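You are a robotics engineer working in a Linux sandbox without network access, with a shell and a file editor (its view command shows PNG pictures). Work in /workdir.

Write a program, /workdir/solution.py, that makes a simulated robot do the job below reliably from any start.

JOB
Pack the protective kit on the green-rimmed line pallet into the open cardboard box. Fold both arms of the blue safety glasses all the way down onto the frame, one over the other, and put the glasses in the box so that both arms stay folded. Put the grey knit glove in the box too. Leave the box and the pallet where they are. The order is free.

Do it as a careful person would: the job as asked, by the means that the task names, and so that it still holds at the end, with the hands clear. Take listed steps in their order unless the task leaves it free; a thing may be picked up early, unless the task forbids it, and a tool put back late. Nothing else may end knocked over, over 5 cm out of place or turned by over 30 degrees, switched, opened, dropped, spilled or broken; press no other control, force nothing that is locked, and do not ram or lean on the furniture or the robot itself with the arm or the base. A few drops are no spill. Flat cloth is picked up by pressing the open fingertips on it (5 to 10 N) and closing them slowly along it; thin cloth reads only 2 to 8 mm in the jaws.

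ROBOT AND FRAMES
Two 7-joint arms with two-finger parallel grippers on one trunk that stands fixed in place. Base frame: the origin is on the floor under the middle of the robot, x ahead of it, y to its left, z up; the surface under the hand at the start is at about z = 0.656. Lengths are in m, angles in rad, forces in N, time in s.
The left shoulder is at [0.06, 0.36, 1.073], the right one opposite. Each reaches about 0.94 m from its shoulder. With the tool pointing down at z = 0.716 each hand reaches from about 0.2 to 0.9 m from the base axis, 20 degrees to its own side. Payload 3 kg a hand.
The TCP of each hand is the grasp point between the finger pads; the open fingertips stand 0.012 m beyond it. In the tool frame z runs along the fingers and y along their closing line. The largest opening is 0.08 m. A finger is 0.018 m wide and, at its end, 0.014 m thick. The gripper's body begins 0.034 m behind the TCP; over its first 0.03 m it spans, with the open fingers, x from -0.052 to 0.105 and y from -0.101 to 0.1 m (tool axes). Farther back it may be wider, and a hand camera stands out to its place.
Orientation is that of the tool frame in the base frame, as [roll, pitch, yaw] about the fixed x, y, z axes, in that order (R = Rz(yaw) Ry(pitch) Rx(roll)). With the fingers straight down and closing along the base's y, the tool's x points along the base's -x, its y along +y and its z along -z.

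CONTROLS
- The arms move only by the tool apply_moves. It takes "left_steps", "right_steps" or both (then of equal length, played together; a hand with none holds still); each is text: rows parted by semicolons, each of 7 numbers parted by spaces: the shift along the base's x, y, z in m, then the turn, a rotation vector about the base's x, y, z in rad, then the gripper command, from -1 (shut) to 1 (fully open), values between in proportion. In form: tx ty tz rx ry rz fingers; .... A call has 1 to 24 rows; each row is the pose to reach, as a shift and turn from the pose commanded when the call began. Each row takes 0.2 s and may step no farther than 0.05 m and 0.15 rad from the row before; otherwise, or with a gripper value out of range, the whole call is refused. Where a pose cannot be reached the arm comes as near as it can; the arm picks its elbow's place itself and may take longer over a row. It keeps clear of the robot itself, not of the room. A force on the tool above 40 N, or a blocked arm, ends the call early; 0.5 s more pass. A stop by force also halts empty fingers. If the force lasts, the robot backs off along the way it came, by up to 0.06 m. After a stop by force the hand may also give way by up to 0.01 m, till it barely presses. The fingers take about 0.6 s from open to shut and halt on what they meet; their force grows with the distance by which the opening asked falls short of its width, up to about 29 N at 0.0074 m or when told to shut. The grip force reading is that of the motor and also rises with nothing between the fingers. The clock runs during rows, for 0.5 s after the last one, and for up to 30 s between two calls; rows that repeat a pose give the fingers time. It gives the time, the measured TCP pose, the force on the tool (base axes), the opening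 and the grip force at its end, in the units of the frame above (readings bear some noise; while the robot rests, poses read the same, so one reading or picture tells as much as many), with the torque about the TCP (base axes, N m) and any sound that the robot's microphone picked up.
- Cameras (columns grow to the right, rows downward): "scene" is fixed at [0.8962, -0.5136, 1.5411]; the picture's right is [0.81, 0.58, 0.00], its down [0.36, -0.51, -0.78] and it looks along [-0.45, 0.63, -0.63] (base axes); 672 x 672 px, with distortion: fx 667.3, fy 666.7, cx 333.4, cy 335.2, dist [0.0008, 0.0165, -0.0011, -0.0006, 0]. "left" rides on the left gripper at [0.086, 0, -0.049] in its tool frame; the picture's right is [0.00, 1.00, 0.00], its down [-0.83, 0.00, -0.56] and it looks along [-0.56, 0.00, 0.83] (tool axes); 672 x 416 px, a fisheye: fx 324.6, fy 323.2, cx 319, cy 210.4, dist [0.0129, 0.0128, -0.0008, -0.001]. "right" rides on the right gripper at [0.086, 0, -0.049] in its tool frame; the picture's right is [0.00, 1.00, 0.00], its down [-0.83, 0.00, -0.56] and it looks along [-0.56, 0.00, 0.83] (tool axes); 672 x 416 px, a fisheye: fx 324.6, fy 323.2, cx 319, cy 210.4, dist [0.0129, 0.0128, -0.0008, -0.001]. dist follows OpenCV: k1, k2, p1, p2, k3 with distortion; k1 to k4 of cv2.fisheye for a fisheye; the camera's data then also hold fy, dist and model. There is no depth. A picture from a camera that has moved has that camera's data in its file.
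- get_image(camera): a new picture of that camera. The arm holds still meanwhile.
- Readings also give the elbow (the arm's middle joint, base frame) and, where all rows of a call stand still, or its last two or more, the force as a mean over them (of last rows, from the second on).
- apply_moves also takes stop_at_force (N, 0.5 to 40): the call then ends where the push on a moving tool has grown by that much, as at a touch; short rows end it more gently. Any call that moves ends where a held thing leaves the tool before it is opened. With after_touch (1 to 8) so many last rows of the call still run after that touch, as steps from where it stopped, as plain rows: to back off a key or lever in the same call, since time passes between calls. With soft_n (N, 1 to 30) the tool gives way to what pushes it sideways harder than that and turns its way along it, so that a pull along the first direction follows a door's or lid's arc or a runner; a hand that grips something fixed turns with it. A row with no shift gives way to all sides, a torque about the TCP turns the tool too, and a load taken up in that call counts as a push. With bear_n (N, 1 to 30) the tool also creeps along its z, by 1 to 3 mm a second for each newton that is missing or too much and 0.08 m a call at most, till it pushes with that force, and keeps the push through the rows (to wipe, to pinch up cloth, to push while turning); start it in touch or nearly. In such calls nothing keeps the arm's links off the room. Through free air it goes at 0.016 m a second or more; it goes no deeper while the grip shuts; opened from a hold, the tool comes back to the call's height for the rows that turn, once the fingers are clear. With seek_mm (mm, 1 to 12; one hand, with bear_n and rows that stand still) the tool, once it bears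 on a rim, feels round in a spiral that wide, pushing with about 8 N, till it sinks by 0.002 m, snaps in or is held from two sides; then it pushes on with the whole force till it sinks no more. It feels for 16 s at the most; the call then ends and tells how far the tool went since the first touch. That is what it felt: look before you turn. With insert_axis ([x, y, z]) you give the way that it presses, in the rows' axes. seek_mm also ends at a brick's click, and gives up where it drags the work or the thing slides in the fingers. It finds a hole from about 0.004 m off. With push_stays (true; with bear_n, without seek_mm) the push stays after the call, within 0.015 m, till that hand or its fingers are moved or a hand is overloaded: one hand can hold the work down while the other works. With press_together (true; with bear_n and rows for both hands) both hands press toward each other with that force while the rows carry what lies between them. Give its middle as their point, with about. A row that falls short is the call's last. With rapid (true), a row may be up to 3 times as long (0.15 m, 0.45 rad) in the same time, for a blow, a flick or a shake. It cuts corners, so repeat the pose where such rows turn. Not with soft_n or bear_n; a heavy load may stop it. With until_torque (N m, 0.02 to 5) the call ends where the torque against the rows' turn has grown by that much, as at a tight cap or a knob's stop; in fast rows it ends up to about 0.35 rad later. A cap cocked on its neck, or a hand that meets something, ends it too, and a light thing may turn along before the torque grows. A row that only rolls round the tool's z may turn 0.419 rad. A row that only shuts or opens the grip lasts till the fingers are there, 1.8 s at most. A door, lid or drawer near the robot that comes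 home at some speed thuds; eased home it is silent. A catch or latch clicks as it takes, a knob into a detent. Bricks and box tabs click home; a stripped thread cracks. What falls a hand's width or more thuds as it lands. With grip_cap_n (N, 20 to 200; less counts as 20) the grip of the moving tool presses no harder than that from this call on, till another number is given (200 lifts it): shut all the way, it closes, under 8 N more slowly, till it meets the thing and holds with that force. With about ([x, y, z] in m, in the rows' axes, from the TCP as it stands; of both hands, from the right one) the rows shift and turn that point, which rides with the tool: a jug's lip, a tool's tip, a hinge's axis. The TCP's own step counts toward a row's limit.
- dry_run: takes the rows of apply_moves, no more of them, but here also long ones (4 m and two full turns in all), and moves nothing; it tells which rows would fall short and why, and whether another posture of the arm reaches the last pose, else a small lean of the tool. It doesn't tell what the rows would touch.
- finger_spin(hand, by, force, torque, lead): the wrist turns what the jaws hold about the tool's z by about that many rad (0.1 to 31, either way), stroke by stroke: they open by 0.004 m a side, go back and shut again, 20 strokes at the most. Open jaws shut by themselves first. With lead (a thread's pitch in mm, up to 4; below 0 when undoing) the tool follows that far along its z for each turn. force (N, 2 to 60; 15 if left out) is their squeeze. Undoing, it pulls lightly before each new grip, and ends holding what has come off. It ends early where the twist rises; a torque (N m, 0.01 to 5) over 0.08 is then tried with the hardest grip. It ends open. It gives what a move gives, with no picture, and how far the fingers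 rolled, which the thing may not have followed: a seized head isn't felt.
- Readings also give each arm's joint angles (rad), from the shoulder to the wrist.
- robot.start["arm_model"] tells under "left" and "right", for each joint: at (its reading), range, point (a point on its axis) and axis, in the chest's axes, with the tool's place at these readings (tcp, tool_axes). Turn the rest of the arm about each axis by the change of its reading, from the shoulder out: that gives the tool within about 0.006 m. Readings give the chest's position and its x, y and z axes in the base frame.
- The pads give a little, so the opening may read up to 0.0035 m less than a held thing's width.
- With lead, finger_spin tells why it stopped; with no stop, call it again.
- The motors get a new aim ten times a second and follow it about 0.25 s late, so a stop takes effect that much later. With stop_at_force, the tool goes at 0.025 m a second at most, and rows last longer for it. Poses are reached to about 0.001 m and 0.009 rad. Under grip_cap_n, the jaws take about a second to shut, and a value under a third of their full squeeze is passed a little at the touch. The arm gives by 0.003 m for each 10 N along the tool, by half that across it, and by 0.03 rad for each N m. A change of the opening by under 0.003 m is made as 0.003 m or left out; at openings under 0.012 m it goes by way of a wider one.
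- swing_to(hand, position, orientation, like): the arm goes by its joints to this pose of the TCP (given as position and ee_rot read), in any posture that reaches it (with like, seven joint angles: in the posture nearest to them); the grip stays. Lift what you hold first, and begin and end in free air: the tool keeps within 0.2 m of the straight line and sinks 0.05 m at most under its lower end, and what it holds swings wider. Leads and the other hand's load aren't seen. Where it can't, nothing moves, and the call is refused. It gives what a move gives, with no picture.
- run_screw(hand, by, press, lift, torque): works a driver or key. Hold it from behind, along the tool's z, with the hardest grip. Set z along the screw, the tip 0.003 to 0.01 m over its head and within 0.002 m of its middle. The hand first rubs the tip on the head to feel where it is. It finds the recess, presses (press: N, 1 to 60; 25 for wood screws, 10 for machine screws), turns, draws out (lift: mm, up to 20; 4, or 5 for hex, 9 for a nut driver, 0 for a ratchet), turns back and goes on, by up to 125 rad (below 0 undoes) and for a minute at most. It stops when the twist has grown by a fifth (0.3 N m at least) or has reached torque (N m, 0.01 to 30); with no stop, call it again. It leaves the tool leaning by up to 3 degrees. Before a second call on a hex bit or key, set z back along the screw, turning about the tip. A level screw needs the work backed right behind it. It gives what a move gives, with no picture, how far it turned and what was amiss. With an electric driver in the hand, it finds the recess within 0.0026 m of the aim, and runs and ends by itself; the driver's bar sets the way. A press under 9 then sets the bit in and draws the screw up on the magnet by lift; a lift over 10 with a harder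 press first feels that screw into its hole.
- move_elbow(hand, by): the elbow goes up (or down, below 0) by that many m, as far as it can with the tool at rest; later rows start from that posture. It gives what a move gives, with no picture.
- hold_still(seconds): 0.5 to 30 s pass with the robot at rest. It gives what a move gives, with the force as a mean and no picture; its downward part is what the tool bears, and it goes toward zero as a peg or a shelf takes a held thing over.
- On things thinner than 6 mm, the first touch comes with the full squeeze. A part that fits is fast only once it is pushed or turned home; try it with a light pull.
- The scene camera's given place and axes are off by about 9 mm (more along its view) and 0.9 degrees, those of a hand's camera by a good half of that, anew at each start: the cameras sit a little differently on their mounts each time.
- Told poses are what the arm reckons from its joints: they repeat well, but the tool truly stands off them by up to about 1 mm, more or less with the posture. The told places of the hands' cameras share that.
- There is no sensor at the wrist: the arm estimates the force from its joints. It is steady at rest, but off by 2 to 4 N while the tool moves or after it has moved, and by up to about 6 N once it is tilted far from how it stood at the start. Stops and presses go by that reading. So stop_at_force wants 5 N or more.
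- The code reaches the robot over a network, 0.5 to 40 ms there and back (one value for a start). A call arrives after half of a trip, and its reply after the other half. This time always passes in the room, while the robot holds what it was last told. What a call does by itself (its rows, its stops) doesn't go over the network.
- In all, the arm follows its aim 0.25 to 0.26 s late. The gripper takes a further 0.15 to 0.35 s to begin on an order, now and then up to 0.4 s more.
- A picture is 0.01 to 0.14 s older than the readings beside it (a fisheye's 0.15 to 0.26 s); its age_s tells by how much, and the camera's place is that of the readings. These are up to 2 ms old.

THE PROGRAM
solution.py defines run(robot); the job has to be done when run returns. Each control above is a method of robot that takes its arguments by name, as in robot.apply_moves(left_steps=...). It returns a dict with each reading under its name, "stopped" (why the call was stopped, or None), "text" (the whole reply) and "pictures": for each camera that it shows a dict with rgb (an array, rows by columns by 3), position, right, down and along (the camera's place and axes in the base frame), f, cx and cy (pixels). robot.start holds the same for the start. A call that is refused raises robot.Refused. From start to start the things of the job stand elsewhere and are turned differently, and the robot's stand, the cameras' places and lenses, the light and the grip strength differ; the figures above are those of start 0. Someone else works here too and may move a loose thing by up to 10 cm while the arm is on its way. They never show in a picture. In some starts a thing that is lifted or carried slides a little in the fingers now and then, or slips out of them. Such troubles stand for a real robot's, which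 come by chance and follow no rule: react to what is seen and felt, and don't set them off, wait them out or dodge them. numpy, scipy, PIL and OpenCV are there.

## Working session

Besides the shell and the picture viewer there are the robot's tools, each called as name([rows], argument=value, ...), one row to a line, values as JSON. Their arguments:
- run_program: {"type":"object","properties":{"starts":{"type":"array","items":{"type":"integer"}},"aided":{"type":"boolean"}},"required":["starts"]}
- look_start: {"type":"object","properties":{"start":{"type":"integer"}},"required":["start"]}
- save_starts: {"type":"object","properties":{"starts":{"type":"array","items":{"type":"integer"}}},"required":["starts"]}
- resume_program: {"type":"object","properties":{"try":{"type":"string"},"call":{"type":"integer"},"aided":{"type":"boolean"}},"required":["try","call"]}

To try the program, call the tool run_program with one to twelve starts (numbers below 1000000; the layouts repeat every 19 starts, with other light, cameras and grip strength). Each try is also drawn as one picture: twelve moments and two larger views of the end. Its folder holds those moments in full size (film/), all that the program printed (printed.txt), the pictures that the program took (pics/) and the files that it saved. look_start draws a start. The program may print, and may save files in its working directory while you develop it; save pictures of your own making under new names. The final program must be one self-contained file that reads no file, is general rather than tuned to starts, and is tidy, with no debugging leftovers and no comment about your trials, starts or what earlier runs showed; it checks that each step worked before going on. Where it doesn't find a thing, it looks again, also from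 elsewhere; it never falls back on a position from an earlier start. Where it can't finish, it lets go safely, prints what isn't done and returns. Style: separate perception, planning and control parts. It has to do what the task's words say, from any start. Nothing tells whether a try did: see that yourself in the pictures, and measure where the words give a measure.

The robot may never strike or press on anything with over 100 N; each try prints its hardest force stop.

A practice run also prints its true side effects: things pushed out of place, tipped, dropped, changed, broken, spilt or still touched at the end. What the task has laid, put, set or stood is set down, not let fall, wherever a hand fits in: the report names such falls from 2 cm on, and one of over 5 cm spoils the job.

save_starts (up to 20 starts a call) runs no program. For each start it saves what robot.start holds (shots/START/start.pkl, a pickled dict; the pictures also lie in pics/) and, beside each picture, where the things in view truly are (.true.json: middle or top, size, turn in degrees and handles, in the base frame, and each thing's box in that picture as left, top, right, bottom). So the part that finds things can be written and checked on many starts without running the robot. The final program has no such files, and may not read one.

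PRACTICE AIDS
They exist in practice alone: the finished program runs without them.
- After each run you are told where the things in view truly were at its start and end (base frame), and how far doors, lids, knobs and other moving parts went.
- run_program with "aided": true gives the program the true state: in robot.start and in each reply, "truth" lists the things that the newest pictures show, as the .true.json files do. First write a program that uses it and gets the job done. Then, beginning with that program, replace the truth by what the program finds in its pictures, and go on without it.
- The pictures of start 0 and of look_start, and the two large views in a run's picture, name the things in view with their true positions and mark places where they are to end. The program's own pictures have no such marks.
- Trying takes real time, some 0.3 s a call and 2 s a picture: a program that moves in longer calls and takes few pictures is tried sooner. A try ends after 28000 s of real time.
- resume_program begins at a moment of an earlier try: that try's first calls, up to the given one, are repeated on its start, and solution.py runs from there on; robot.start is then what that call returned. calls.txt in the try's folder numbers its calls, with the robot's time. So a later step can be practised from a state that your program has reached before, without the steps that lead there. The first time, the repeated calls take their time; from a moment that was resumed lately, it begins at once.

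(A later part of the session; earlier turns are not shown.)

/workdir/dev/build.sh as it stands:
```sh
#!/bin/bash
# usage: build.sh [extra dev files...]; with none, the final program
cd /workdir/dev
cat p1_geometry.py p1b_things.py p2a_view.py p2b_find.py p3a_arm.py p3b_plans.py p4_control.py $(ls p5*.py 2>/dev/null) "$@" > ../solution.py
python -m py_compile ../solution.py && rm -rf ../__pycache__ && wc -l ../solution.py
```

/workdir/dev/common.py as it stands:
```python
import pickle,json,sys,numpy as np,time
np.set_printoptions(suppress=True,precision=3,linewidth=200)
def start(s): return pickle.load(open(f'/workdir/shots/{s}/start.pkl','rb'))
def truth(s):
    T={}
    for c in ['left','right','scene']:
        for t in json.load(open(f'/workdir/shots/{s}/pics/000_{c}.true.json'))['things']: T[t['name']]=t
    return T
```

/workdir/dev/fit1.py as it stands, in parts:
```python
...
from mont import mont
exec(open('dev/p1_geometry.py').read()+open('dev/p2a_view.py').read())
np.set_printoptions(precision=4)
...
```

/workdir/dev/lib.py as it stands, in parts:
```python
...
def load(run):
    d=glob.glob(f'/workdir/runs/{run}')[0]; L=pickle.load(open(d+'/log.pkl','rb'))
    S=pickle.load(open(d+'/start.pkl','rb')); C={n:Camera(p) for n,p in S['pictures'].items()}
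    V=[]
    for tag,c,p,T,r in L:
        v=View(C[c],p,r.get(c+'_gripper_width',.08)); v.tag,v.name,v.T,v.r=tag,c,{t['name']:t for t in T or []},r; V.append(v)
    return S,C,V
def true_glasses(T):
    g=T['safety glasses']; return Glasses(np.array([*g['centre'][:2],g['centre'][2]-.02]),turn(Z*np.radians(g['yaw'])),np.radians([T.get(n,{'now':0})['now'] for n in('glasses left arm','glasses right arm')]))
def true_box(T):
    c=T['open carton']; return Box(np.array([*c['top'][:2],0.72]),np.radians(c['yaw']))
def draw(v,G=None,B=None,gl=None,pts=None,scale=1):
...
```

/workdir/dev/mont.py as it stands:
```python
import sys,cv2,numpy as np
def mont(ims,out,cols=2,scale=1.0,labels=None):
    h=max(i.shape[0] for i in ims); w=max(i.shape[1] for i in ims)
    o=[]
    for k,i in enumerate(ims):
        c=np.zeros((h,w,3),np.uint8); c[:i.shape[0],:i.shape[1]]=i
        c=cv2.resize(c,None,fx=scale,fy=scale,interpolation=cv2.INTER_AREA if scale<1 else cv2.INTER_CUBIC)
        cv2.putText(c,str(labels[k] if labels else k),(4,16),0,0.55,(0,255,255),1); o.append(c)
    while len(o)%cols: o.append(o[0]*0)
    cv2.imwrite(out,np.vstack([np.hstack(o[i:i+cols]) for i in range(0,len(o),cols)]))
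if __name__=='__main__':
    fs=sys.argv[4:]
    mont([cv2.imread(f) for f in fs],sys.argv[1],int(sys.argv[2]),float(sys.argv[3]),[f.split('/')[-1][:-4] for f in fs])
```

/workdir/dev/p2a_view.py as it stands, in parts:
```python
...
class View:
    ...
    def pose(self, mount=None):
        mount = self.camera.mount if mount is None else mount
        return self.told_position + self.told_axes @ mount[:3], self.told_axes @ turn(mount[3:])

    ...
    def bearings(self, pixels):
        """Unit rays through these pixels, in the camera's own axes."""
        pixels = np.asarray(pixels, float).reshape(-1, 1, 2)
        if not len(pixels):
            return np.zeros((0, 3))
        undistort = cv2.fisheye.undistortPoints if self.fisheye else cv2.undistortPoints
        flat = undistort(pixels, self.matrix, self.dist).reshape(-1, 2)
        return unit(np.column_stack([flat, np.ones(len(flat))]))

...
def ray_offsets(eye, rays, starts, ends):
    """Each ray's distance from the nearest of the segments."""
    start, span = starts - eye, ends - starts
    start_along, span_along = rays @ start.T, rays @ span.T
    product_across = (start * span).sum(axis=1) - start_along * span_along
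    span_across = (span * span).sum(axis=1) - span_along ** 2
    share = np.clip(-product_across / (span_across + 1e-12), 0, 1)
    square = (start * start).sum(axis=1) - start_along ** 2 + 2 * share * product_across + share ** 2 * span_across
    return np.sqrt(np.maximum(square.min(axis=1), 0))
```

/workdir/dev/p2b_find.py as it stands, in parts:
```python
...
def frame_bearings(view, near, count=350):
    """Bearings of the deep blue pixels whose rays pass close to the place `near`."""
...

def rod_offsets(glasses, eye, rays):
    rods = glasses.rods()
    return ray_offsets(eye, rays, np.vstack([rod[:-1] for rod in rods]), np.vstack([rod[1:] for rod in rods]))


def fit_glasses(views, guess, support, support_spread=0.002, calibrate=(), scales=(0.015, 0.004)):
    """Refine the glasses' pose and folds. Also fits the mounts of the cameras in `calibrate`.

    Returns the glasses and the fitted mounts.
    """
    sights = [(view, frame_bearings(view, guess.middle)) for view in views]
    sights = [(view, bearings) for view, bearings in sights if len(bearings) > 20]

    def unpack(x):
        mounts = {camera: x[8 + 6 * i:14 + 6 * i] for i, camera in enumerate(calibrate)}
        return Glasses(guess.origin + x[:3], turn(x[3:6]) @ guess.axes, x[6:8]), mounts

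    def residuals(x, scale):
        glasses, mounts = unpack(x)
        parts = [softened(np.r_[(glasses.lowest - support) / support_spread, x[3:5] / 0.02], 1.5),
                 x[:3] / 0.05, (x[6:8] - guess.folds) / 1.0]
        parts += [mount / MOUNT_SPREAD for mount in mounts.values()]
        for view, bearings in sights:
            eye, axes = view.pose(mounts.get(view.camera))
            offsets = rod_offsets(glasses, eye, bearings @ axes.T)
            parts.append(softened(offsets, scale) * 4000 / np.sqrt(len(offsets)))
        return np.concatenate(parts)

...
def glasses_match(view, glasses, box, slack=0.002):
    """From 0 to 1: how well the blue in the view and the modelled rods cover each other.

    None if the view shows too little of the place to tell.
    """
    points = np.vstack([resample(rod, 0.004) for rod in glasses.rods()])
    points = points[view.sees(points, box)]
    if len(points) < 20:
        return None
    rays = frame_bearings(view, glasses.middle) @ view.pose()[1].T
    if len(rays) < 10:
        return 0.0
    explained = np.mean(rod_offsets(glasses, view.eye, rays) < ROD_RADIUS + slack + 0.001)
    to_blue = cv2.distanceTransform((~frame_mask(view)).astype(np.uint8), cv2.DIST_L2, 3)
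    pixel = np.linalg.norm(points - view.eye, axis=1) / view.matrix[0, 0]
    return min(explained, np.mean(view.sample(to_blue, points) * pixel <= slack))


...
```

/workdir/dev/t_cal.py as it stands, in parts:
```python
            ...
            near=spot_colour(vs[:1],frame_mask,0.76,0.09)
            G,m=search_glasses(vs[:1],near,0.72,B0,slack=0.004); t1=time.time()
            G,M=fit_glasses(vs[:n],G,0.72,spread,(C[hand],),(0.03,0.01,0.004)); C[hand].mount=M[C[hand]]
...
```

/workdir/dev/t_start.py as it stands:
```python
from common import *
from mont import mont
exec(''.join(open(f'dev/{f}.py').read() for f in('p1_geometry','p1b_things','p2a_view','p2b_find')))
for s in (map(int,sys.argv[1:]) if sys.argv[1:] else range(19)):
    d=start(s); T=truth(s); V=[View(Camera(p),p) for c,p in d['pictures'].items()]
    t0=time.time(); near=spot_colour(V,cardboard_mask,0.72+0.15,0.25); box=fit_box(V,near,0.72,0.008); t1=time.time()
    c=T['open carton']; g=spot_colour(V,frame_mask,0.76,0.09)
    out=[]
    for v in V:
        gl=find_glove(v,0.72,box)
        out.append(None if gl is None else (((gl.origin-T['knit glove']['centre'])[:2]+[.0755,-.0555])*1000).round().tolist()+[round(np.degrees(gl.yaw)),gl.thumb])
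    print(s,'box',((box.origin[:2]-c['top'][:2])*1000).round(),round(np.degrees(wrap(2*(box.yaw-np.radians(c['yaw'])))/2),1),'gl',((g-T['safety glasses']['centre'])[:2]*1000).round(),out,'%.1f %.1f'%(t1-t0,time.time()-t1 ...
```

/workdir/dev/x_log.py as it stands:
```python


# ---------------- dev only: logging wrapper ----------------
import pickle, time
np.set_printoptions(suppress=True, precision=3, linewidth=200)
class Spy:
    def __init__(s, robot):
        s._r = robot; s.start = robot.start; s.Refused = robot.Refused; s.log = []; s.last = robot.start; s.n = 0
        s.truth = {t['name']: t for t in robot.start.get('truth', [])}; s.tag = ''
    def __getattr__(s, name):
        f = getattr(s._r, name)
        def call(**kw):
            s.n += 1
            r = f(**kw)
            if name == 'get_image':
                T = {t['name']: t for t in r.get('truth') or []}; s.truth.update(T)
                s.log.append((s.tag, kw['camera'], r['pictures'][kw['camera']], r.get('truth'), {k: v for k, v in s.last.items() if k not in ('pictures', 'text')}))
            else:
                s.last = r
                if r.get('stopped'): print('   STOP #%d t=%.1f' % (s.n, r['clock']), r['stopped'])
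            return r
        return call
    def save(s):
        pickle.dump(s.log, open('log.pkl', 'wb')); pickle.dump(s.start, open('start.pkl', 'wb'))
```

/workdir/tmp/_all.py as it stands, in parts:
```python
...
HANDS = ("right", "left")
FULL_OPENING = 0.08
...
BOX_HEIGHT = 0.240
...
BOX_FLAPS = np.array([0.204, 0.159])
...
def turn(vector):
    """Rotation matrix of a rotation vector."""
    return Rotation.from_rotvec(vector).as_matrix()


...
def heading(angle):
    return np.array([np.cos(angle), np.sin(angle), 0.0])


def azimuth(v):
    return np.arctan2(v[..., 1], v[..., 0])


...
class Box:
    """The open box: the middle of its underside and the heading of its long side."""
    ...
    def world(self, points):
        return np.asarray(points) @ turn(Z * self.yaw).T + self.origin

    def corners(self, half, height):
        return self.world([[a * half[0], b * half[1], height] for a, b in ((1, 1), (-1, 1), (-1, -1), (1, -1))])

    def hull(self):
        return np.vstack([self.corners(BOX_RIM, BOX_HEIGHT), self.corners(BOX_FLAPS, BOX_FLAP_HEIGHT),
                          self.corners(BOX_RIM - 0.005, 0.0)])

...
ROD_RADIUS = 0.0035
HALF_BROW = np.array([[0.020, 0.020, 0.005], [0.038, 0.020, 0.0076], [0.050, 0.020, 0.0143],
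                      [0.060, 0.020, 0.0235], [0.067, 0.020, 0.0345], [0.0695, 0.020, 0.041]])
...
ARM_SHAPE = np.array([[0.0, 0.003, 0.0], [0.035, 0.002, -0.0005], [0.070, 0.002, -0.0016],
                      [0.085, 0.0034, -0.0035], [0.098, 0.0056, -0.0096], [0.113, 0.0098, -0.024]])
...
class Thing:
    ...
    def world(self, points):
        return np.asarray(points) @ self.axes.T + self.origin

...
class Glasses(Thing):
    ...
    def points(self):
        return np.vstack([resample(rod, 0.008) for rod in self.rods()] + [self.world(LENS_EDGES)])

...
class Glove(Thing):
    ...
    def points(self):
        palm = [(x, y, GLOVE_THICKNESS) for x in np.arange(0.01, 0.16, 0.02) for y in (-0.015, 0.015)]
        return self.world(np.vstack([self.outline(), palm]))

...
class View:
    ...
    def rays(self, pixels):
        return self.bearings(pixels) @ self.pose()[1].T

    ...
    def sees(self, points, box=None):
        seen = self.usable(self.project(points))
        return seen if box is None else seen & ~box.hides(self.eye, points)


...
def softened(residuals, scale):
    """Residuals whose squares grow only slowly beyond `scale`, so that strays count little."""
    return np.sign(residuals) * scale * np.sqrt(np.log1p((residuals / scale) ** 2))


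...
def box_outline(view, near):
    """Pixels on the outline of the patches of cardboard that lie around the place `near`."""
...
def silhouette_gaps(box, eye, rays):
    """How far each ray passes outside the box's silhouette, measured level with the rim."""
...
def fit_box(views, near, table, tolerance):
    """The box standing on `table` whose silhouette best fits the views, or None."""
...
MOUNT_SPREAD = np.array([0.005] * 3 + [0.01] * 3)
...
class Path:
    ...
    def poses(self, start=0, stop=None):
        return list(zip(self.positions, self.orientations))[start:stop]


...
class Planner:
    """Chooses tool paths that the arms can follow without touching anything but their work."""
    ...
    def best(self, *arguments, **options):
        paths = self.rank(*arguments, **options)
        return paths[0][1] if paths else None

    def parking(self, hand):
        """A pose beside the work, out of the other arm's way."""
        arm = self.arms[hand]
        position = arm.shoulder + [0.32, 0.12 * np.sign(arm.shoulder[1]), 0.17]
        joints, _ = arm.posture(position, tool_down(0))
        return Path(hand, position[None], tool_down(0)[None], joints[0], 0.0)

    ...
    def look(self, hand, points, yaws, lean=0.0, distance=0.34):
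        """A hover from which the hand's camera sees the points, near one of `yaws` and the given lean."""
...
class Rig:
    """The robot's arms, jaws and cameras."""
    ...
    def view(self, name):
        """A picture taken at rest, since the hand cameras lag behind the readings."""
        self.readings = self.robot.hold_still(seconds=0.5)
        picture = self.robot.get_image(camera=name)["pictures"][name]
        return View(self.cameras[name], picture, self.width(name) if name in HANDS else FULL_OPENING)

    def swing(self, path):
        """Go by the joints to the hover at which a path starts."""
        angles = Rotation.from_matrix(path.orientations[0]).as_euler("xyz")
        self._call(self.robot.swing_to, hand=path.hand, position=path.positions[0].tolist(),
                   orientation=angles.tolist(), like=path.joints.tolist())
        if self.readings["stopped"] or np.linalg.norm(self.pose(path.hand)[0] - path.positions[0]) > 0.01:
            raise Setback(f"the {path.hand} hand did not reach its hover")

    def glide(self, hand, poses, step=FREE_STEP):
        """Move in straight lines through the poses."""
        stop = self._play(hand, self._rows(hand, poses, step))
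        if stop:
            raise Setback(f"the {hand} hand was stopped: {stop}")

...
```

View /workdir/tmp/x.png

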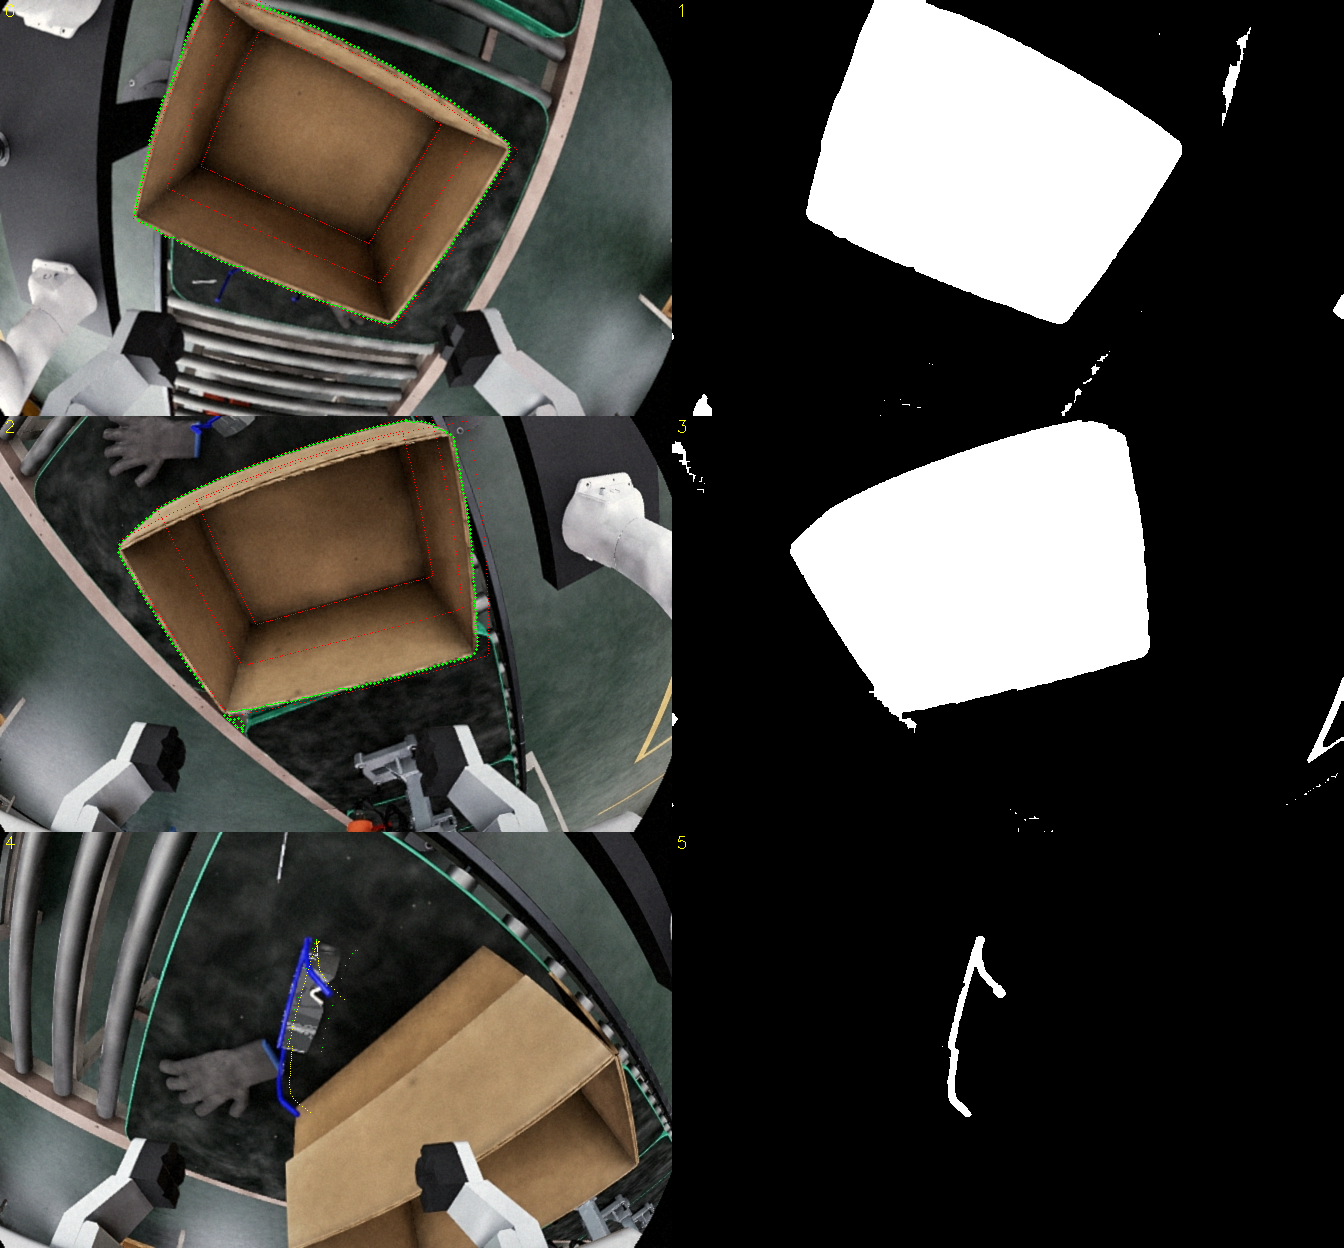

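```bash
cd /workdir && cat > dev/t_x.py <<'E'
from lib import *
S,C,V=load('007_start5'); T={t['name']:t for t in S['truth']}; G0=true_glasses(T); B0=true_box(T); ims=[]
v=[v for v in V if v.tag=='box'][0]
o=box_outline(v,B0.origin+Z*.14); print(len(o))
g=silhouette_gaps(B0,v.eye,v.rays(o)); print((g*1000).round()[::6])
B=fit_box([v],B0.origin+[.03,.02,0],0.72,0.004); print(B,B0)
g=silhouette_gaps(B,v.eye,v.rays(o)); print((g*1000).round()[::6])
E
python dev/t_x.py
```

```text
223
[ 7.  7.  7.  7.  7.  8.  7.  6.  5.  4.  4.  4.  4.  4.  4.  6.  7.  7.  7.  7.  5.  5.  6.  6.  4.  3.  3.  2.  3.  2.  2.  3.  2.  2.  1.  1. -1. -1.]
Box(origin=array([0.551, 0.211, 0.72 ]), yaw=np.float64(4.524328222166425)) Box(origin=array([0.59 , 0.152, 0.72 ]), yaw=np.float64(2.9321531433504737))
[-0.  0. -0.  0.  1.  1.  1.  0. -1. -2. -2. -1. -1. -2. -2.  1.  2.  2.  2.  2.  1.  1.  2.  2. -0. -1. -0. -1. -0. -1. -0.  1.  0. -0. -1. -1.  0.  0.]
```

```bash
cd /workdir && cat >> dev/t_x.py <<'E'
im=draw(v,None,B,scale=2)
for x,y in o: cv2.circle(im,(int(2*x),int(2*y)),2,(0,255,0),-1)
cv2.imwrite('tmp/x.png',im); print(v.eye, B.hull(), B0.hull()[:4])
E
python dev/t_x.py | tail -18
```

```text
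[ 7.  7.  7.  7.  7.  8.  7.  6.  5.  4.  4.  4.  4.  4.  4.  6.  7.  7.  7.  7.  5.  5.  6.  6.  4.  3.  3.  2.  3.  2.  2.  3.  2.  2.  1.  1. -1. -1.]
Box(origin=array([0.551, 0.211, 0.72 ]), yaw=np.float64(4.524328222166425)) Box(origin=array([0.59 , 0.152, 0.72 ]), yaw=np.float64(2.9321531433504737))
[-0.  0. -0.  0.  1.  1.  1.  0. -1. -2. -2. -1. -1. -2. -2.  1.  2.  2.  2.  2.  1.  1.  2.  2. -0. -1. -0. -1. -0. -1. -0.  1.  0. -0. -1. -1.  0.  0.]
[0.56  0.259 1.303] [[ 0.661 -0.008  0.96 ]
 [ 0.733  0.374  0.96 ]
 [ 0.441  0.429  0.96 ]
 [ 0.368  0.048  0.96 ]
 [ 0.669 -0.019  0.825]
 [ 0.745  0.381  0.825]
 [ 0.433  0.441  0.825]
 [ 0.356  0.04   0.825]
 [ 0.657 -0.002  0.72 ]
 [ 0.727  0.37   0.72 ]
 [ 0.445  0.423  0.72 ]
 [ 0.374  0.052  0.72 ]] [[ 0.369  0.047  0.96 ]
 [ 0.749 -0.034  0.96 ]
 [ 0.811  0.257  0.96 ]
 [ 0.431  0.338  0.96 ]]
```

View /workdir/tmp/x.png

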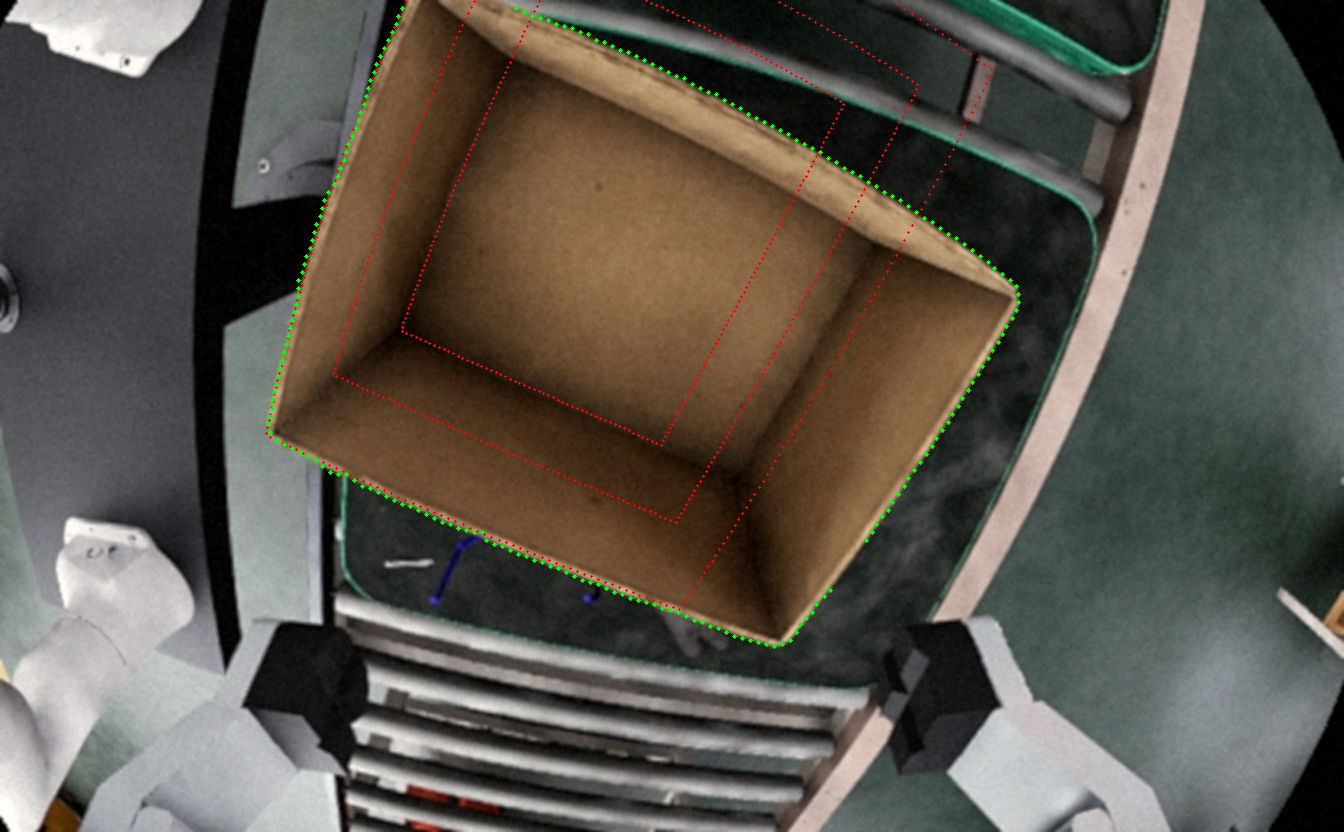

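```bash
cd /workdir && python - <<'E'
import re
p='dev/p2a_view.py'; s=open(p).read()
s=s.replace("pixels = np.asarray(pixels, float).reshape(-1, 1, 2)","pixels = np.ascontiguousarray(pixels, float).reshape(-1, 1, 2)")
s=s.replace('''    """Each ray's distance from the nearest of the segments."""''','''    """The angle by which each ray misses the nearest of the segments."""''')
s=s.replace('''    return np.sqrt(np.maximum(square.min(axis=1), 0))''','''    return np.sqrt(np.maximum((square / (square + (start_along + share * span_along) ** 2)).min(axis=1), 0))''')
open(p,'w').write(s)
p='dev/p2b_find.py'; s=open(p).read()
s=s.replace('''def rod_offsets(glasses, eye, rays):
    rods = glasses.rods()
    return ray_offsets(eye, rays, np.vstack([rod[:-1] for rod in rods]), np.vstack([rod[1:] for rod in rods]))
''','''def rod_offsets(glasses, eye, rays, distance):
    """How far each ray misses the blue parts, as a length at the given distance from the eye."""
    rods = glasses.rods()
    return distance * ray_offsets(eye, rays, np.vstack([r[:-1] for r in rods]), np.vstack([r[1:] for r in rods]))


def rod_distance(view, glasses):
    return np.linalg.norm(np.vstack(glasses.rods()) - view.eye, axis=1).mean()
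''')
s=s.replace('''    sights = [(view, frame_bearings(view, guess.middle)) for view in views]
    sights = [(view, bearings) for view, bearings in sights if len(bearings) > 20]
''','''    sights = [(view, frame_bearings(view, guess.middle), rod_distance(view, guess)) for view in views]
    sights = [sight for sight in sights if len(sight[1]) > 20]
''')
s=s.replace('''        for view, bearings in sights:
            eye, axes = view.pose(mounts.get(view.camera))
            offsets = rod_offsets(glasses, eye, bearings @ axes.T)''','''        for view, bearings, distance in sights:
            eye, axes = view.pose(mounts.get(view.camera))
            offsets = rod_offsets(glasses, eye, bearings @ axes.T, distance)''')
s=s.replace("explained = np.mean(rod_offsets(glasses, view.eye, rays) < ROD_RADIUS + slack + 0.001)","offsets = rod_offsets(glasses, view.eye, rays, rod_distance(view, glasses))\n    explained = np.mean(offsets < ROD_RADIUS + slack + 0.001)")
open(p,'w').write(s)
E
sed -i 's/search_glasses(vs\[:1\],near,0.72,B0,slack=0.004)/search_glasses(vs[:2],near,0.72,B0,slack=0.008)/' dev/t_cal.py
python dev/t_x.py | head -4; python dev/t_cal.py 007_start5 007_start3 007_start11; python dev/t_start.py
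```

```text
223
[ 7.  7.  5.  4.  7.  5.  4.  3.  2. -1.  1.  0.  0. -1. -1. -2. -2. -4. -4. -3. -5. -5. -7. -7. -7. -8. -9.  1.  1.  2.  0. -0. -1. -1. -1. -2. -2. -4.]
Box(origin=array([0.584, 0.153, 0.72 ]), yaw=np.float64(2.947328634261086)) Box(origin=array([0.59 , 0.152, 0.72 ]), yaw=np.float64(2.9321531433504737))
[-0.  0. -2. -2.  1. -0. -1. -2. -2. -4. -1. -1. -1. -2. -0. -2. -1. -2. -2. -1. -1. -0. -2. -1. -1. -1. -1. -2. -1. -0. -1. -1. -1. -1. -1. -1. -1. -2.]
007_start5 right 3 0.02 m1.00 err [-1.7 -2.3 -0.6] [-0.6  0.8  0.1] [-0.9 -0.9] mount [ 5.  2.  9. 14. 14.  4.] [0.99 1.   0.99 1.  ] 1.2 0.2
007_start5 right 3 0.002 m1.00 err [-1.6 -2.3  0.3] [-0.7  0.7  0.1] [-0.8 -0.9] mount [ 5.  3.  8. 14. 14.  4.] [0.99 1.   0.99 1.  ] 1.2 0.1
007_start5 right 4 0.02 m1.00 err [-0.9 -2.1  0.1] [-0.5  0.3  0.1] [-0.5 -0.6] mount [ 5.  1. 10. 12. 14.  4.] [0.99 1.   0.99 1.  ] 1.2 0.2
007_start5 right 4 0.002 m1.00 err [-0.8 -2.1  0.3] [-0.5  0.3  0.1] [-0.5 -0.6] mount [ 5.  1. 10. 12. 14.  4.] [0.99 1.   0.99 1.  ] 1.2 0.2
   box [12.1  3.1  0. ] 0.2 [0.85 0.74 0.65 0.87 0.57]
007_start5 left 3 0.02 m1.00 err [-2.1 -4.1 12.2] [-1.2  0.3  0.8] [-0.2 -1.1] mount [ 1.  5. 11. -7.  5.  2.] [0.99 1.   0.98 0.97] 1.2 0.2
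007_start5 left 3 0.002 m1.00 err [-1.9 -3.8  8.1] [-1.1  0.4  0.8] [-0.4 -1.3] mount [ 1.  4. 13. -6.  6.  3.] [0.99 1.   0.98 0.98] 1.3 0.2
007_start5 left 4 0.02 m1.00 err [-1.5 -3.3  6.6] [-0.9  0.3  0.8] [-0.8 -1.2] mount [ 2.  5. 13.  1.  5.  4.] [0.99 1.   0.99 1.  ] 1.3 0.2
007_start5 left 4 0.002 m1.00 err [-1.6 -3.4  3.5] [-0.9  0.4  0.8] [-1.1 -1.4] mount [ 2.  3. 15. -0.  6.  4.] [0.99 1.   0.99 1.  ] 1.3 0.2
   box [ 6.7 -8.7  0. ] 0.9 [0.78 0.92 0.79 0.55 0.53]
007_start3 right 3 0.02 m1.00 err [ 1.   0.5 14.5] [ 0.8 -0.8 -0.8] [ 0.1 -1.1] mount [ 1.  6.  9. -5.  9.  3.] [1.   0.99 1.   0.98] 1.3 0.1
007_start3 right 3 0.002 m1.00 err [ 1.   0.8 10.9] [ 0.8 -0.8 -0.7] [-0.1 -1.1] mount [ 2.  4. 12. -6.  8.  2.] [1.   0.99 1.   1.  ] 1.4 0.1
007_start3 right 4 0.02 m1.00 err [ 1.   0.8 10.3] [ 0.7 -0.8 -0.7] [-0.2 -0.8] mount [ 3.  3. 13. -7.  6.  1.] [1.   0.99 1.   1.  ] 1.3 0.2
007_start3 right 4 0.002 m1.00 err [1. 1. 7.] [ 0.7 -0.8 -0.7] [-0.3 -1. ] mount [ 3.  1. 15. -7.  6.  1.] [1.   0.99 1.   1.  ] 1.4 0.2
   box [4.3 5.3 0. ] 0.3 [1.   0.98 1.   1.   0.79]
007_start3 left 3 0.02 m1.00 err [-1.4 -0.2 10.9] [ 0.5 -0.2 -0. ] [-0.9 -0.2] mount [ 2.  3.  9. -2. -4. -4.] [0.98 0.99 1.   0.96] 1.2 0.1
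007_start3 left 3 0.002 m1.00 err [-1.4  0.6  3.4] [ 0.4  0.1 -0. ] [-1.3 -0.8] mount [ 1. -0. 12. -0. -1. -2.] [0.99 1.   1.   0.97] 1.3 0.1
007_start3 left 4 0.02 m1.00 err [-1.   1.1  3.7] [ 0.6 -0.1  0.1] [-1.1 -0.8] mount [ 0.  1. 12.  2.  3. -0.] [0.99 1.   1.   0.97] 1.2 0.1
007_start3 left 4 0.002 m1.00 err [-1.   1.1  1.5] [ 0.6 -0.1  0.1] [-1.1 -0.9] mount [ 0. -0. 14.  2.  3. -0.] [0.99 1.   1.   0.97] 1.2 0.2
   box [7.4 9.  0. ] 0.3 [1.   1.   1.   1.   0.68]
007_start11 right 3 0.02 m1.00 err [0.6 0.8 9.7] [1.2 0.9 0. ] [-1.  0.] mount [-6.  1.  5. -4. -1.  3.] [0.97 0.98 1.   0.79] 1.6 0.2
007_start11 right 3 0.002 m1.00 err [0.6 1.3 2.7] [1.2 0.9 0.1] [-1.5 -0.1] mount [-5. -2.  9. -5. -2.  2.] [0.98 0.99 1.   0.91] 1.5 0.1
007_start11 right 4 0.02 m1.00 err [ 1.1  0.7 -0.1] [ 0.8  0.3 -0.3] [-1.7 -0.5] mount [ -3.  -3.   8.  -3. -10.   2.] [0.98 0.99 1.   1.  ] 1.6 0.2
007_start11 right 4 0.002 m1.00 err [1.2 0.6 0.3] [ 0.8  0.3 -0.4] [-1.7 -0.5] mount [ -3.  -3.   8.  -3. -10.   2.] [0.98 0.99 1.   1.  ] 1.5 0.2
   box [10.1 -6.9  0. ] -0.2 [0.86 0.84 0.84  nan 0.56]
007_start11 left 3 0.02 m1.00 err [-1.1  1.6  2.8] [ 0.3 -0.7 -0.2] [ 0.3 -2. ] mount [-4. -0.  2.  1. -3. -1.] [0.99 1.   0.98 1.  ] 1.4 0.2
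007_start11 left 3 0.002 m1.00 err [-1.   1.8  0.9] [ 0.3 -0.6 -0.2] [ 0.3 -2.3] mount [-4. -1.  3.  2. -3. -0.] [1.   1.   0.98 1.  ] 1.4 0.2
007_start11 left 4 0.02 m1.00 err [-0.1  1.8  1.9] [ 0.5 -0.6 -0.2] [ 0.1 -1.3] mount [-4.  0.  5.  5. -2.  0.] [0.99 1.   0.98 1.  ] 1.3 0.2
007_start11 left 4 0.002 m1.00 err [-0.3  1.8  0.9] [ 0.5 -0.6 -0.2] [ 0.1 -1.4] mount [-4. -0.  5.  4. -2.  0.] [0.99 1.   0.98 1.  ] 1.3 0.2
   box [ 9.5 -3.7  0. ] -0.1 [0.72 1.   0.87 0.93 0.55]
0 box [-4.  8.] -0.5 gl [-19.   3.] [[-1.0, 2.0, -38, 1], [-4.0, -5.0, -37, 1], [-2.0, -0.0, -37, 1]] 0.5 0.6
1 box [-3. -0.] 0.3 gl [-6. 24.] [None, [-1.0, -4.0, -39, 1], [-4.0, -8.0, -39, 1]] 0.4 0.8
2 box [-4. 10.] -2.6 gl [ 8. -7.] [[-1.0, 18.0, -41, 1], [1.0, -1.0, -37, 1], [-4.0, -2.0, -41, 1]] 0.4 0.5
3 box [-6. -4.] 0.6 gl [-3. 13.] [[-5.0, -3.0, -42, 1], [-8.0, -9.0, -38, 1], None] 0.5 0.4
4 box [-12.  -3.] -1.0 gl [15. 37.] [[-16.0, 1.0, -40, 1], [-3.0, -6.0, -38, 1], [-9.0, -10.0, -40, 1]] 0.3 0.5
5 box [-9. -4.] 1.3 gl [  7. -16.] [[-14.0, 17.0, -38, 1], [-1.0, -18.0, -37, 1], None] 0.5 0.4
6 box [ 0. -2.] -1.2 gl [ -4. -18.] [[12.0, -3.0, -42, 1], [4.0, -2.0, -37, 1], None] 0.4 0.5
7 box [-3. -0.] -0.4 gl [ 29. -60.] [None, [-2.0, -1.0, -38, 1], None] 0.5 0.2
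8 box [ 0. -0.] -0.6 gl [ -5. -15.] [[-2.0, -1.0, -40, 1], [-2.0, 4.0, -36, 1], [2.0, -3.0, -39, 1]] 0.5 0.8
9 box [ 2. -8.] -0.0 gl [ 21. -17.] [[21.0, -5.0, -39, 1], [-7.0, 2.0, -36, 1], [4.0, -9.0, -41, 1]] 0.4 0.5
10 box [-14.  10.] -0.6 gl [16. -6.] [[-26.0, 2.0, -39, 1], [5.0, 2.0, -38, 1], [-3.0, 0.0, -39, 1]] 0.5 0.6
11 box [-5. 10.] -0.1 gl [-3. 29.] [[-12.0, 4.0, -39, 1], [-1.0, 3.0, -38, 1], None] 0.5 0.4
12 box [-9.  7.] 0.3 gl [17.  8.] [[-2.0, 12.0, -41, 1], [-1.0, -7.0, -38, 1], [-2.0, -3.0, -40, 1]] 0.4 0.6
13 box [-5. -1.] 0.3 gl [-13.   6.] [None, [-7.0, -3.0, -38, 1], [-8.0, -5.0, -39, 1]] 0.5 0.4
14 box [ 4. -7.] 0.9 gl [  4. -28.] [[6.0, -15.0, -41, 1], [7.0, -3.0, -37, 1], [2.0, -14.0, -40, 1]] 0.4 0.6
15 box [ 8. -1.] -1.3 gl [ -4. -28.] [[-10.0, 46.0, -41, 1], [3.0, -9.0, -38, 1], None] 0.5 0.5
16 box [0. 5.] -1.2 gl [19. 37.] [[-2.0, 11.0, -40, 1], [-1.0, 8.0, -39, 1], [3.0, -4.0, -40, 1]] 0.4 0.6
17 box [ -2. -10.] -0.3 gl [31.  7.] [None, [4.0, -6.0, -37, 1], [-4.0, -10.0, -40, 1]] 0.5 0.3
18 box [-7.  0.] 1.6 gl [ 26. -24.] [None, [9.0, -10.0, -38, 1], None] 0.4 0.3
```

```bash
cd /workdir && cat > dev/x_exp.py <<'E'
def run(robot):
    spy = Spy(robot); rig = Rig(spy); P = Planner(robot.start); T = spy.truth
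    c = T['open carton']; P.box = Box(np.array([*c['top'][:2], 0.72]), np.radians(c['yaw']))
    g = T['safety glasses']; G = Glasses(np.array([*g['centre'][:2], 0.72]), turn(Z * np.radians(g['yaw'])))
    try:
        rig.swing(P.parking('left'))
        for hand in ('right', 'left'):
            toward = azimuth(G.middle - P.arms[hand].shoulder)
            for dy, lean, dist in ((-1.6, 0.55, .34), (-.5, -.2, .34), (0.6, 0.0, .5), (1.6, 0.3, .34), (2.8, 0.0, .34)):
                p = P.look(hand, G.points(), [toward + dy], lean, dist)
                spy.tag = 'cal'
                if not p: continue
                rig.swing(p); rig.view(hand)
                for h in (0.16, 0.19):
                    q = G.world([0, 0, h]) - p.orientations[0][:, 2] * 0.0 - heading(toward + dy) * 0.07
                    q2 = P.best(hand, np.linspace(p.positions[0], q, 6)[None], p.orientations[:1], [0], FULL_OPENING, G.points())
                    if q2: rig.glide(hand, q2.poses(1)); rig.view(hand); rig.glide(hand, p.poses()); break
            for k, dist in ((1, 0.36), (-1, 0.45)):
                p = P.look(hand, P.box.corners(BOX_FLAPS, BOX_HEIGHT), [P.box.yaw + k * np.pi / 2], 0.3, dist)
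                spy.tag = 'box'
                if p: rig.swing(p); rig.view(hand)
            rig.swing(P.parking(hand))
    finally:
        spy.save()
E
dev/build.sh x_log.py x_exp.py
```

```text
1218 ../solution.py
```

run_program(starts=[7,18,14], aided=true)

```text
start 7: the program ran to its end; ended at 108 s after 69 calls; force stops 0; side effects: none; picture: runs/008_start7/film.png
truly, at the start (base frame, m): glasses left arm middle [0.382, -0.173, 0.82], turned to 0.0 degrees (shut 0.0, open 88.0); glasses right arm middle [0.278, -0.073, 0.82], turned to 0.0 degrees (shut 0.0, open 88.0); safety glasses middle [0.341, -0.113, 0.74], turned 133.0 degrees; open carton top [0.592, 0.152, 0.726], turned -90.0 degrees; knit glove middle [0.688, -0.203, 0.733]; open cardboard box middle [0.589, 0.15, 0.84], turned -90.0 degrees
truly, at the end (base frame, m): glasses left arm middle [0.382, -0.173, 0.82], turned to 0.0 degrees (shut 0.0, open 88.0); glasses right arm middle [0.278, -0.073, 0.82], turned to 0.0 degrees (shut 0.0, open 88.0); safety glasses middle [0.341, -0.113, 0.74], turned 133.0 degrees; open carton top [0.592, 0.152, 0.726], turned -90.0 degrees; knit glove middle [0.688, -0.203, 0.733]; open cardboard box middle [0.589, 0.15, 0.84], turned -90.0 degrees; second core drill carriage lock middle [0.554, 0.808, 1.094], turned to 0.0 degrees (shut 0.0, open 180.0)
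truly, parts that move: glasses left arm turns from 0 (shut) to 88 (open) degrees: 0 at the start, 0 to 0 on the way, 0 at the end; glasses right arm turns from 0 (shut) to 88 (open) degrees: 0 at the start, 0 to 0 on the way, 0 at the end; first pallet turntable turns from 0 (shut) to 360 (open) degrees: 0 at the start, 0 to 0 on the way, 0 at the end; conveyor roller turns from 0 (shut) to 360 (open) degrees: 0 at the start, 0 to 0 on the way, 0 at the end; conveyor roller turns from 0 (shut) to 360 (open) degrees: 0 at the start, 0 to 0 on the way, 0 at the end; conveyor roller turns from 0 (shut) to 360 (open) degrees: 0 at the start, 0 to 0 on the way, 0 at the end; second core drill carriage lock turns from 0 (shut) to 180 (open) degrees: 0 at the start, 0 to 0 on the way, 0 at the end; conveyor roller turns from 0 (shut) to 360 (open) degrees: 0 at the start, 0 to 0 on the way, 0 at the end

start 18: the program ran to its end; ended at 125 s after 85 calls; force stops 0; side effects: none; picture: runs/008_start18/film.png
truly, at the start (base frame, m): glasses left arm middle [0.468, -0.085, 0.82], turned to 0.0 degrees (shut 0.0, open 88.0); glasses right arm middle [0.342, -0.016, 0.82], turned to 0.0 degrees (shut 0.0, open 88.0); safety glasses middle [0.413, -0.038, 0.74], turned 148.0 degrees; open carton top [0.741, 0.155, 0.726], turned 100.0 degrees; knit glove middle [0.688, -0.203, 0.733]; open cardboard box middle [0.743, 0.158, 0.84], turned 100.0 degrees
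truly, at the end (base frame, m): glasses left arm middle [0.468, -0.085, 0.82], turned to 0.8 degrees (shut 0.0, open 88.0); glasses right arm middle [0.342, -0.016, 0.82], turned to 0.0 degrees (shut 0.0, open 88.0); safety glasses middle [0.413, -0.038, 0.74], turned 148.0 degrees; open carton top [0.741, 0.155, 0.726], turned 100.0 degrees; knit glove middle [0.688, -0.203, 0.733]; open cardboard box middle [0.743, 0.158, 0.84], turned 100.0 degrees; second core drill carriage lock middle [0.554, 0.808, 1.094], turned to 0.0 degrees (shut 0.0, open 180.0); second core drill switch middle [0.682, 0.813, 1.236], turned to -25.0 degrees (shut -25.0, open 25.0)
truly, parts that move: glasses left arm turns from 0 (shut) to 88 (open) degrees: 0 at the start, 0 to 0.8 on the way, 0.8 at the end; glasses right arm turns from 0 (shut) to 88 (open) degrees: 0 at the start, 0 to 0 on the way, 0 at the end; second core drill switch turns from -25 (shut) to 25 (open) degrees: -25 at the start, -25 to -25 on the way, -25 at the end; first pallet turntable turns from 0 (shut) to 360 (open) degrees: 0 at the start, 0 to 0 on the way, -0 at the end; conveyor roller turns from 0 (shut) to 360 (open) degrees: 0 at the start, 0 to 0 on the way, 0 at the end; conveyor roller turns from 0 (shut) to 360 (open) degrees: 0 at the start, 0 to 0 on the way, 0 at the end; conveyor roller turns from 0 (shut) to 360 (open) degrees: 0 at the start, 0 to 0 on the way, 0 at the end; conveyor roller turns from 0 (shut) to 360 (open) degrees: 0 at the start, 0 to 0 on the way, 0 at the end

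start 14: the program ran to its end; ended at 121 s after 77 calls; force stops 0; side effects: none; picture: runs/008_start14/film.png
truly, at the start (base frame, m): glasses left arm middle [0.567, -0.255, 0.82], turned to 0.0 degrees (shut 0.0, open 88.0); glasses right arm middle [0.424, -0.269, 0.82], turned to 0.0 degrees (shut 0.0, open 88.0); safety glasses middle [0.495, -0.247, 0.74], turned -177.0 degrees; open carton top [0.482, 0.121, 0.726], turned -168.0 degrees; knit glove middle [0.688, -0.203, 0.733]; open cardboard box middle [0.479, 0.123, 0.84], turned -168.0 degrees
truly, at the end (base frame, m): glasses left arm middle [0.567, -0.255, 0.82], turned to 0.0 degrees (shut 0.0, open 88.0); glasses right arm middle [0.424, -0.269, 0.82], turned to 0.0 degrees (shut 0.0, open 88.0); safety glasses middle [0.495, -0.247, 0.74], turned -177.0 degrees; open carton top [0.482, 0.121, 0.726], turned -168.0 degrees; knit glove middle [0.688, -0.203, 0.733]; open cardboard box middle [0.479, 0.123, 0.84], turned -168.0 degrees
truly, parts that move: glasses left arm turns from 0 (shut) to 88 (open) degrees: 0 at the start, 0 to 0 on the way, 0 at the end; glasses right arm turns from 0 (shut) to 88 (open) degrees: 0 at the start, 0 to 0 on the way, 0 at the end; conveyor roller turns from 0 (shut) to 360 (open) degrees: 0 at the start, 0 to 0 on the way, 0 at the end; conveyor roller turns from 0 (shut) to 360 (open) degrees: 0 at the start, 0 to 0 on the way, 0 at the end; first pallet turntable turns from 0 (shut) to 360 (open) degrees: 0 at the start, 0 to 0 on the way, 0 at the end; conveyor roller turns from 0 (shut) to 360 (open) degrees: 0 at the start, 0 to 0 on the way, 0 at the end; conveyor roller turns from 0 (shut) to 360 (open) degrees: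 0 at the start, 0 to 0 on the way, 0 at the end; conveyor roller turns from 0 (shut) to 360 (open) degrees: 0 at the start, 0 to 0 on the way, 0 at the end
```

```bash
cd /workdir && cat > dev/fit2.py <<'E'
from lib import *
import scipy.sparse as sp
runs=['008_start7','008_start18','008_start14','007_start5','007_start3','007_start11']
D=[]
for r in runs:
    S,C,V=load(r); T={t['name']:t for t in S['truth']}; G0=true_glasses(T)
    for h in HANDS:
        vs=[(v,frame_bearings(v,G0.middle,250),rod_distance(v,G0)) for v in V if v.name==h and v.tag=='cal' and v.sees(G0.points()).mean()>.6]
        D.append((r,h,G0,vs,T,[v for v in V if v.name==h and v.tag=='box']))
HB0=HALF_BROW.copy(); AS0=ARM_SHAPE.copy()
def shape(x):
    global BROW,ARM_SHAPE
    hb=HB0.copy(); hb[:,2]+=x[:6]; hb[:,1]+=x[6]; hb[-1,0]+=x[7]; hb[-2,0]+=x[7]/2
    BROW=np.vstack([hb[::-1]*[-1,1,1],hb]); a=AS0.copy(); a[:,1:]+=x[8:20].reshape(6,2); ARM_SHAPE=a; return hb,a
N=20
def res(x):
    shape(x); out=[x[:N]/0.004]
    for i,(r,h,G0,vs,T,_) in enumerate(D):
        m=x[N+6*i:N+6*i+6]; k=N+6*len(D)+3*(i//2); e=x[k:k+3]
        G=Glasses(G0.origin+[e[0],e[1],0],turn(Z*e[2])@G0.axes,G0.folds)
        out+=[m/MOUNT_SPREAD,e/[.0007,.0007,.007]]
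        for v,b,d in vs:
            eye,ax=v.pose(m); o=rod_offsets(G,eye,b@ax.T,d); out.append(softened(o,.004)*4000/np.sqrt(len(o)))
    return np.concatenate(out)
x=np.zeros(N+6*len(D)+3*len(D)//2); sc=np.r_[[.002]*N,np.tile(MOUNT_SPREAD,len(D)),np.tile([.001,.001,.01],len(D)//2)]
f=least_squares(res,x,x_scale=sc,max_nfev=25); x=f.x
hb,a=shape(x); print((hb*1000).round(1)); print((a*1000).round(1))
for i,d in enumerate(D): print(d[0],d[1],len(d[3]),(x[N+6*i:N+6*i+6]*1000).round(1))
pickle.dump({(d[0],d[1]):x[N+6*i:N+6*i+6] for i,d in enumerate(D)},open('tmp/mounts.pkl','wb'))
ims=[]
for i in (0,1,2):
    r,h,G0,vs,T,_=D[i]
    for v,b,d in sorted(vs,key=lambda s:s[2])[:2]:
        v.camera.mount=x[N+6*i:N+6*i+6]; ims.append(draw(v,G0,scale=2)[:, 200:1140])
mont(ims,'tmp/x.png',3,.6)
E
time python dev/fit2.py
```

```text
[[20.  20.   5. ]
 [38.  20.   7.6]
 [50.  20.  14.3]
 [60.  20.  23.5]
 [67.  20.  34.5]
 [69.5 20.  41. ]]
[[  0.    3.    0. ]
 [ 35.    2.   -0.5]
 [ 70.    2.   -1.6]
 [ 85.    3.4  -3.5]
 [ 98.    5.6  -9.6]
 [113.    9.8 -24. ]]
008_start7 right 6 [-2.5  2.5 12.4 11.7 -1.  -4.6]
008_start7 left 8 [ 1.4  6.7 15.8  9.4  6.  -4.2]
008_start18 right 9 [ 4.8  4.5 -5.3 21.2 -0.9 -2.7]
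008_start18 left 8 [-6.6  9.9 12.1 13.1 -0.1  8.9]
008_start14 right 8 [-4.6  1.7  0.9 19.3  4.1  2.1]
008_start14 left 7 [ 0.6 -1.2 18.  12.7 17.6 -2.1]
007_start5 right 4 [ 5.3  3.7 12.8 19.2 12.4  5.1]
007_start5 left 4 [ 2.2  4.5 24.7 10.8  3.8 13.1]
007_start3 right 4 [ 1.6  1.6 23.4  3.9 10.5 -6.4]
007_start3 left 4 [ 3.6  2.5 19.5 13.5 -6.3  0.3]
007_start11 right 4 [-3.1 -0.3 12.8  5.9 -6.9 -9.8]
007_start11 left 4 [-3.9  1.  11.6 10.6 -0.7 -3.7]
real	0m18.194s
user	0m20.651s
sys	0m0.735s
```

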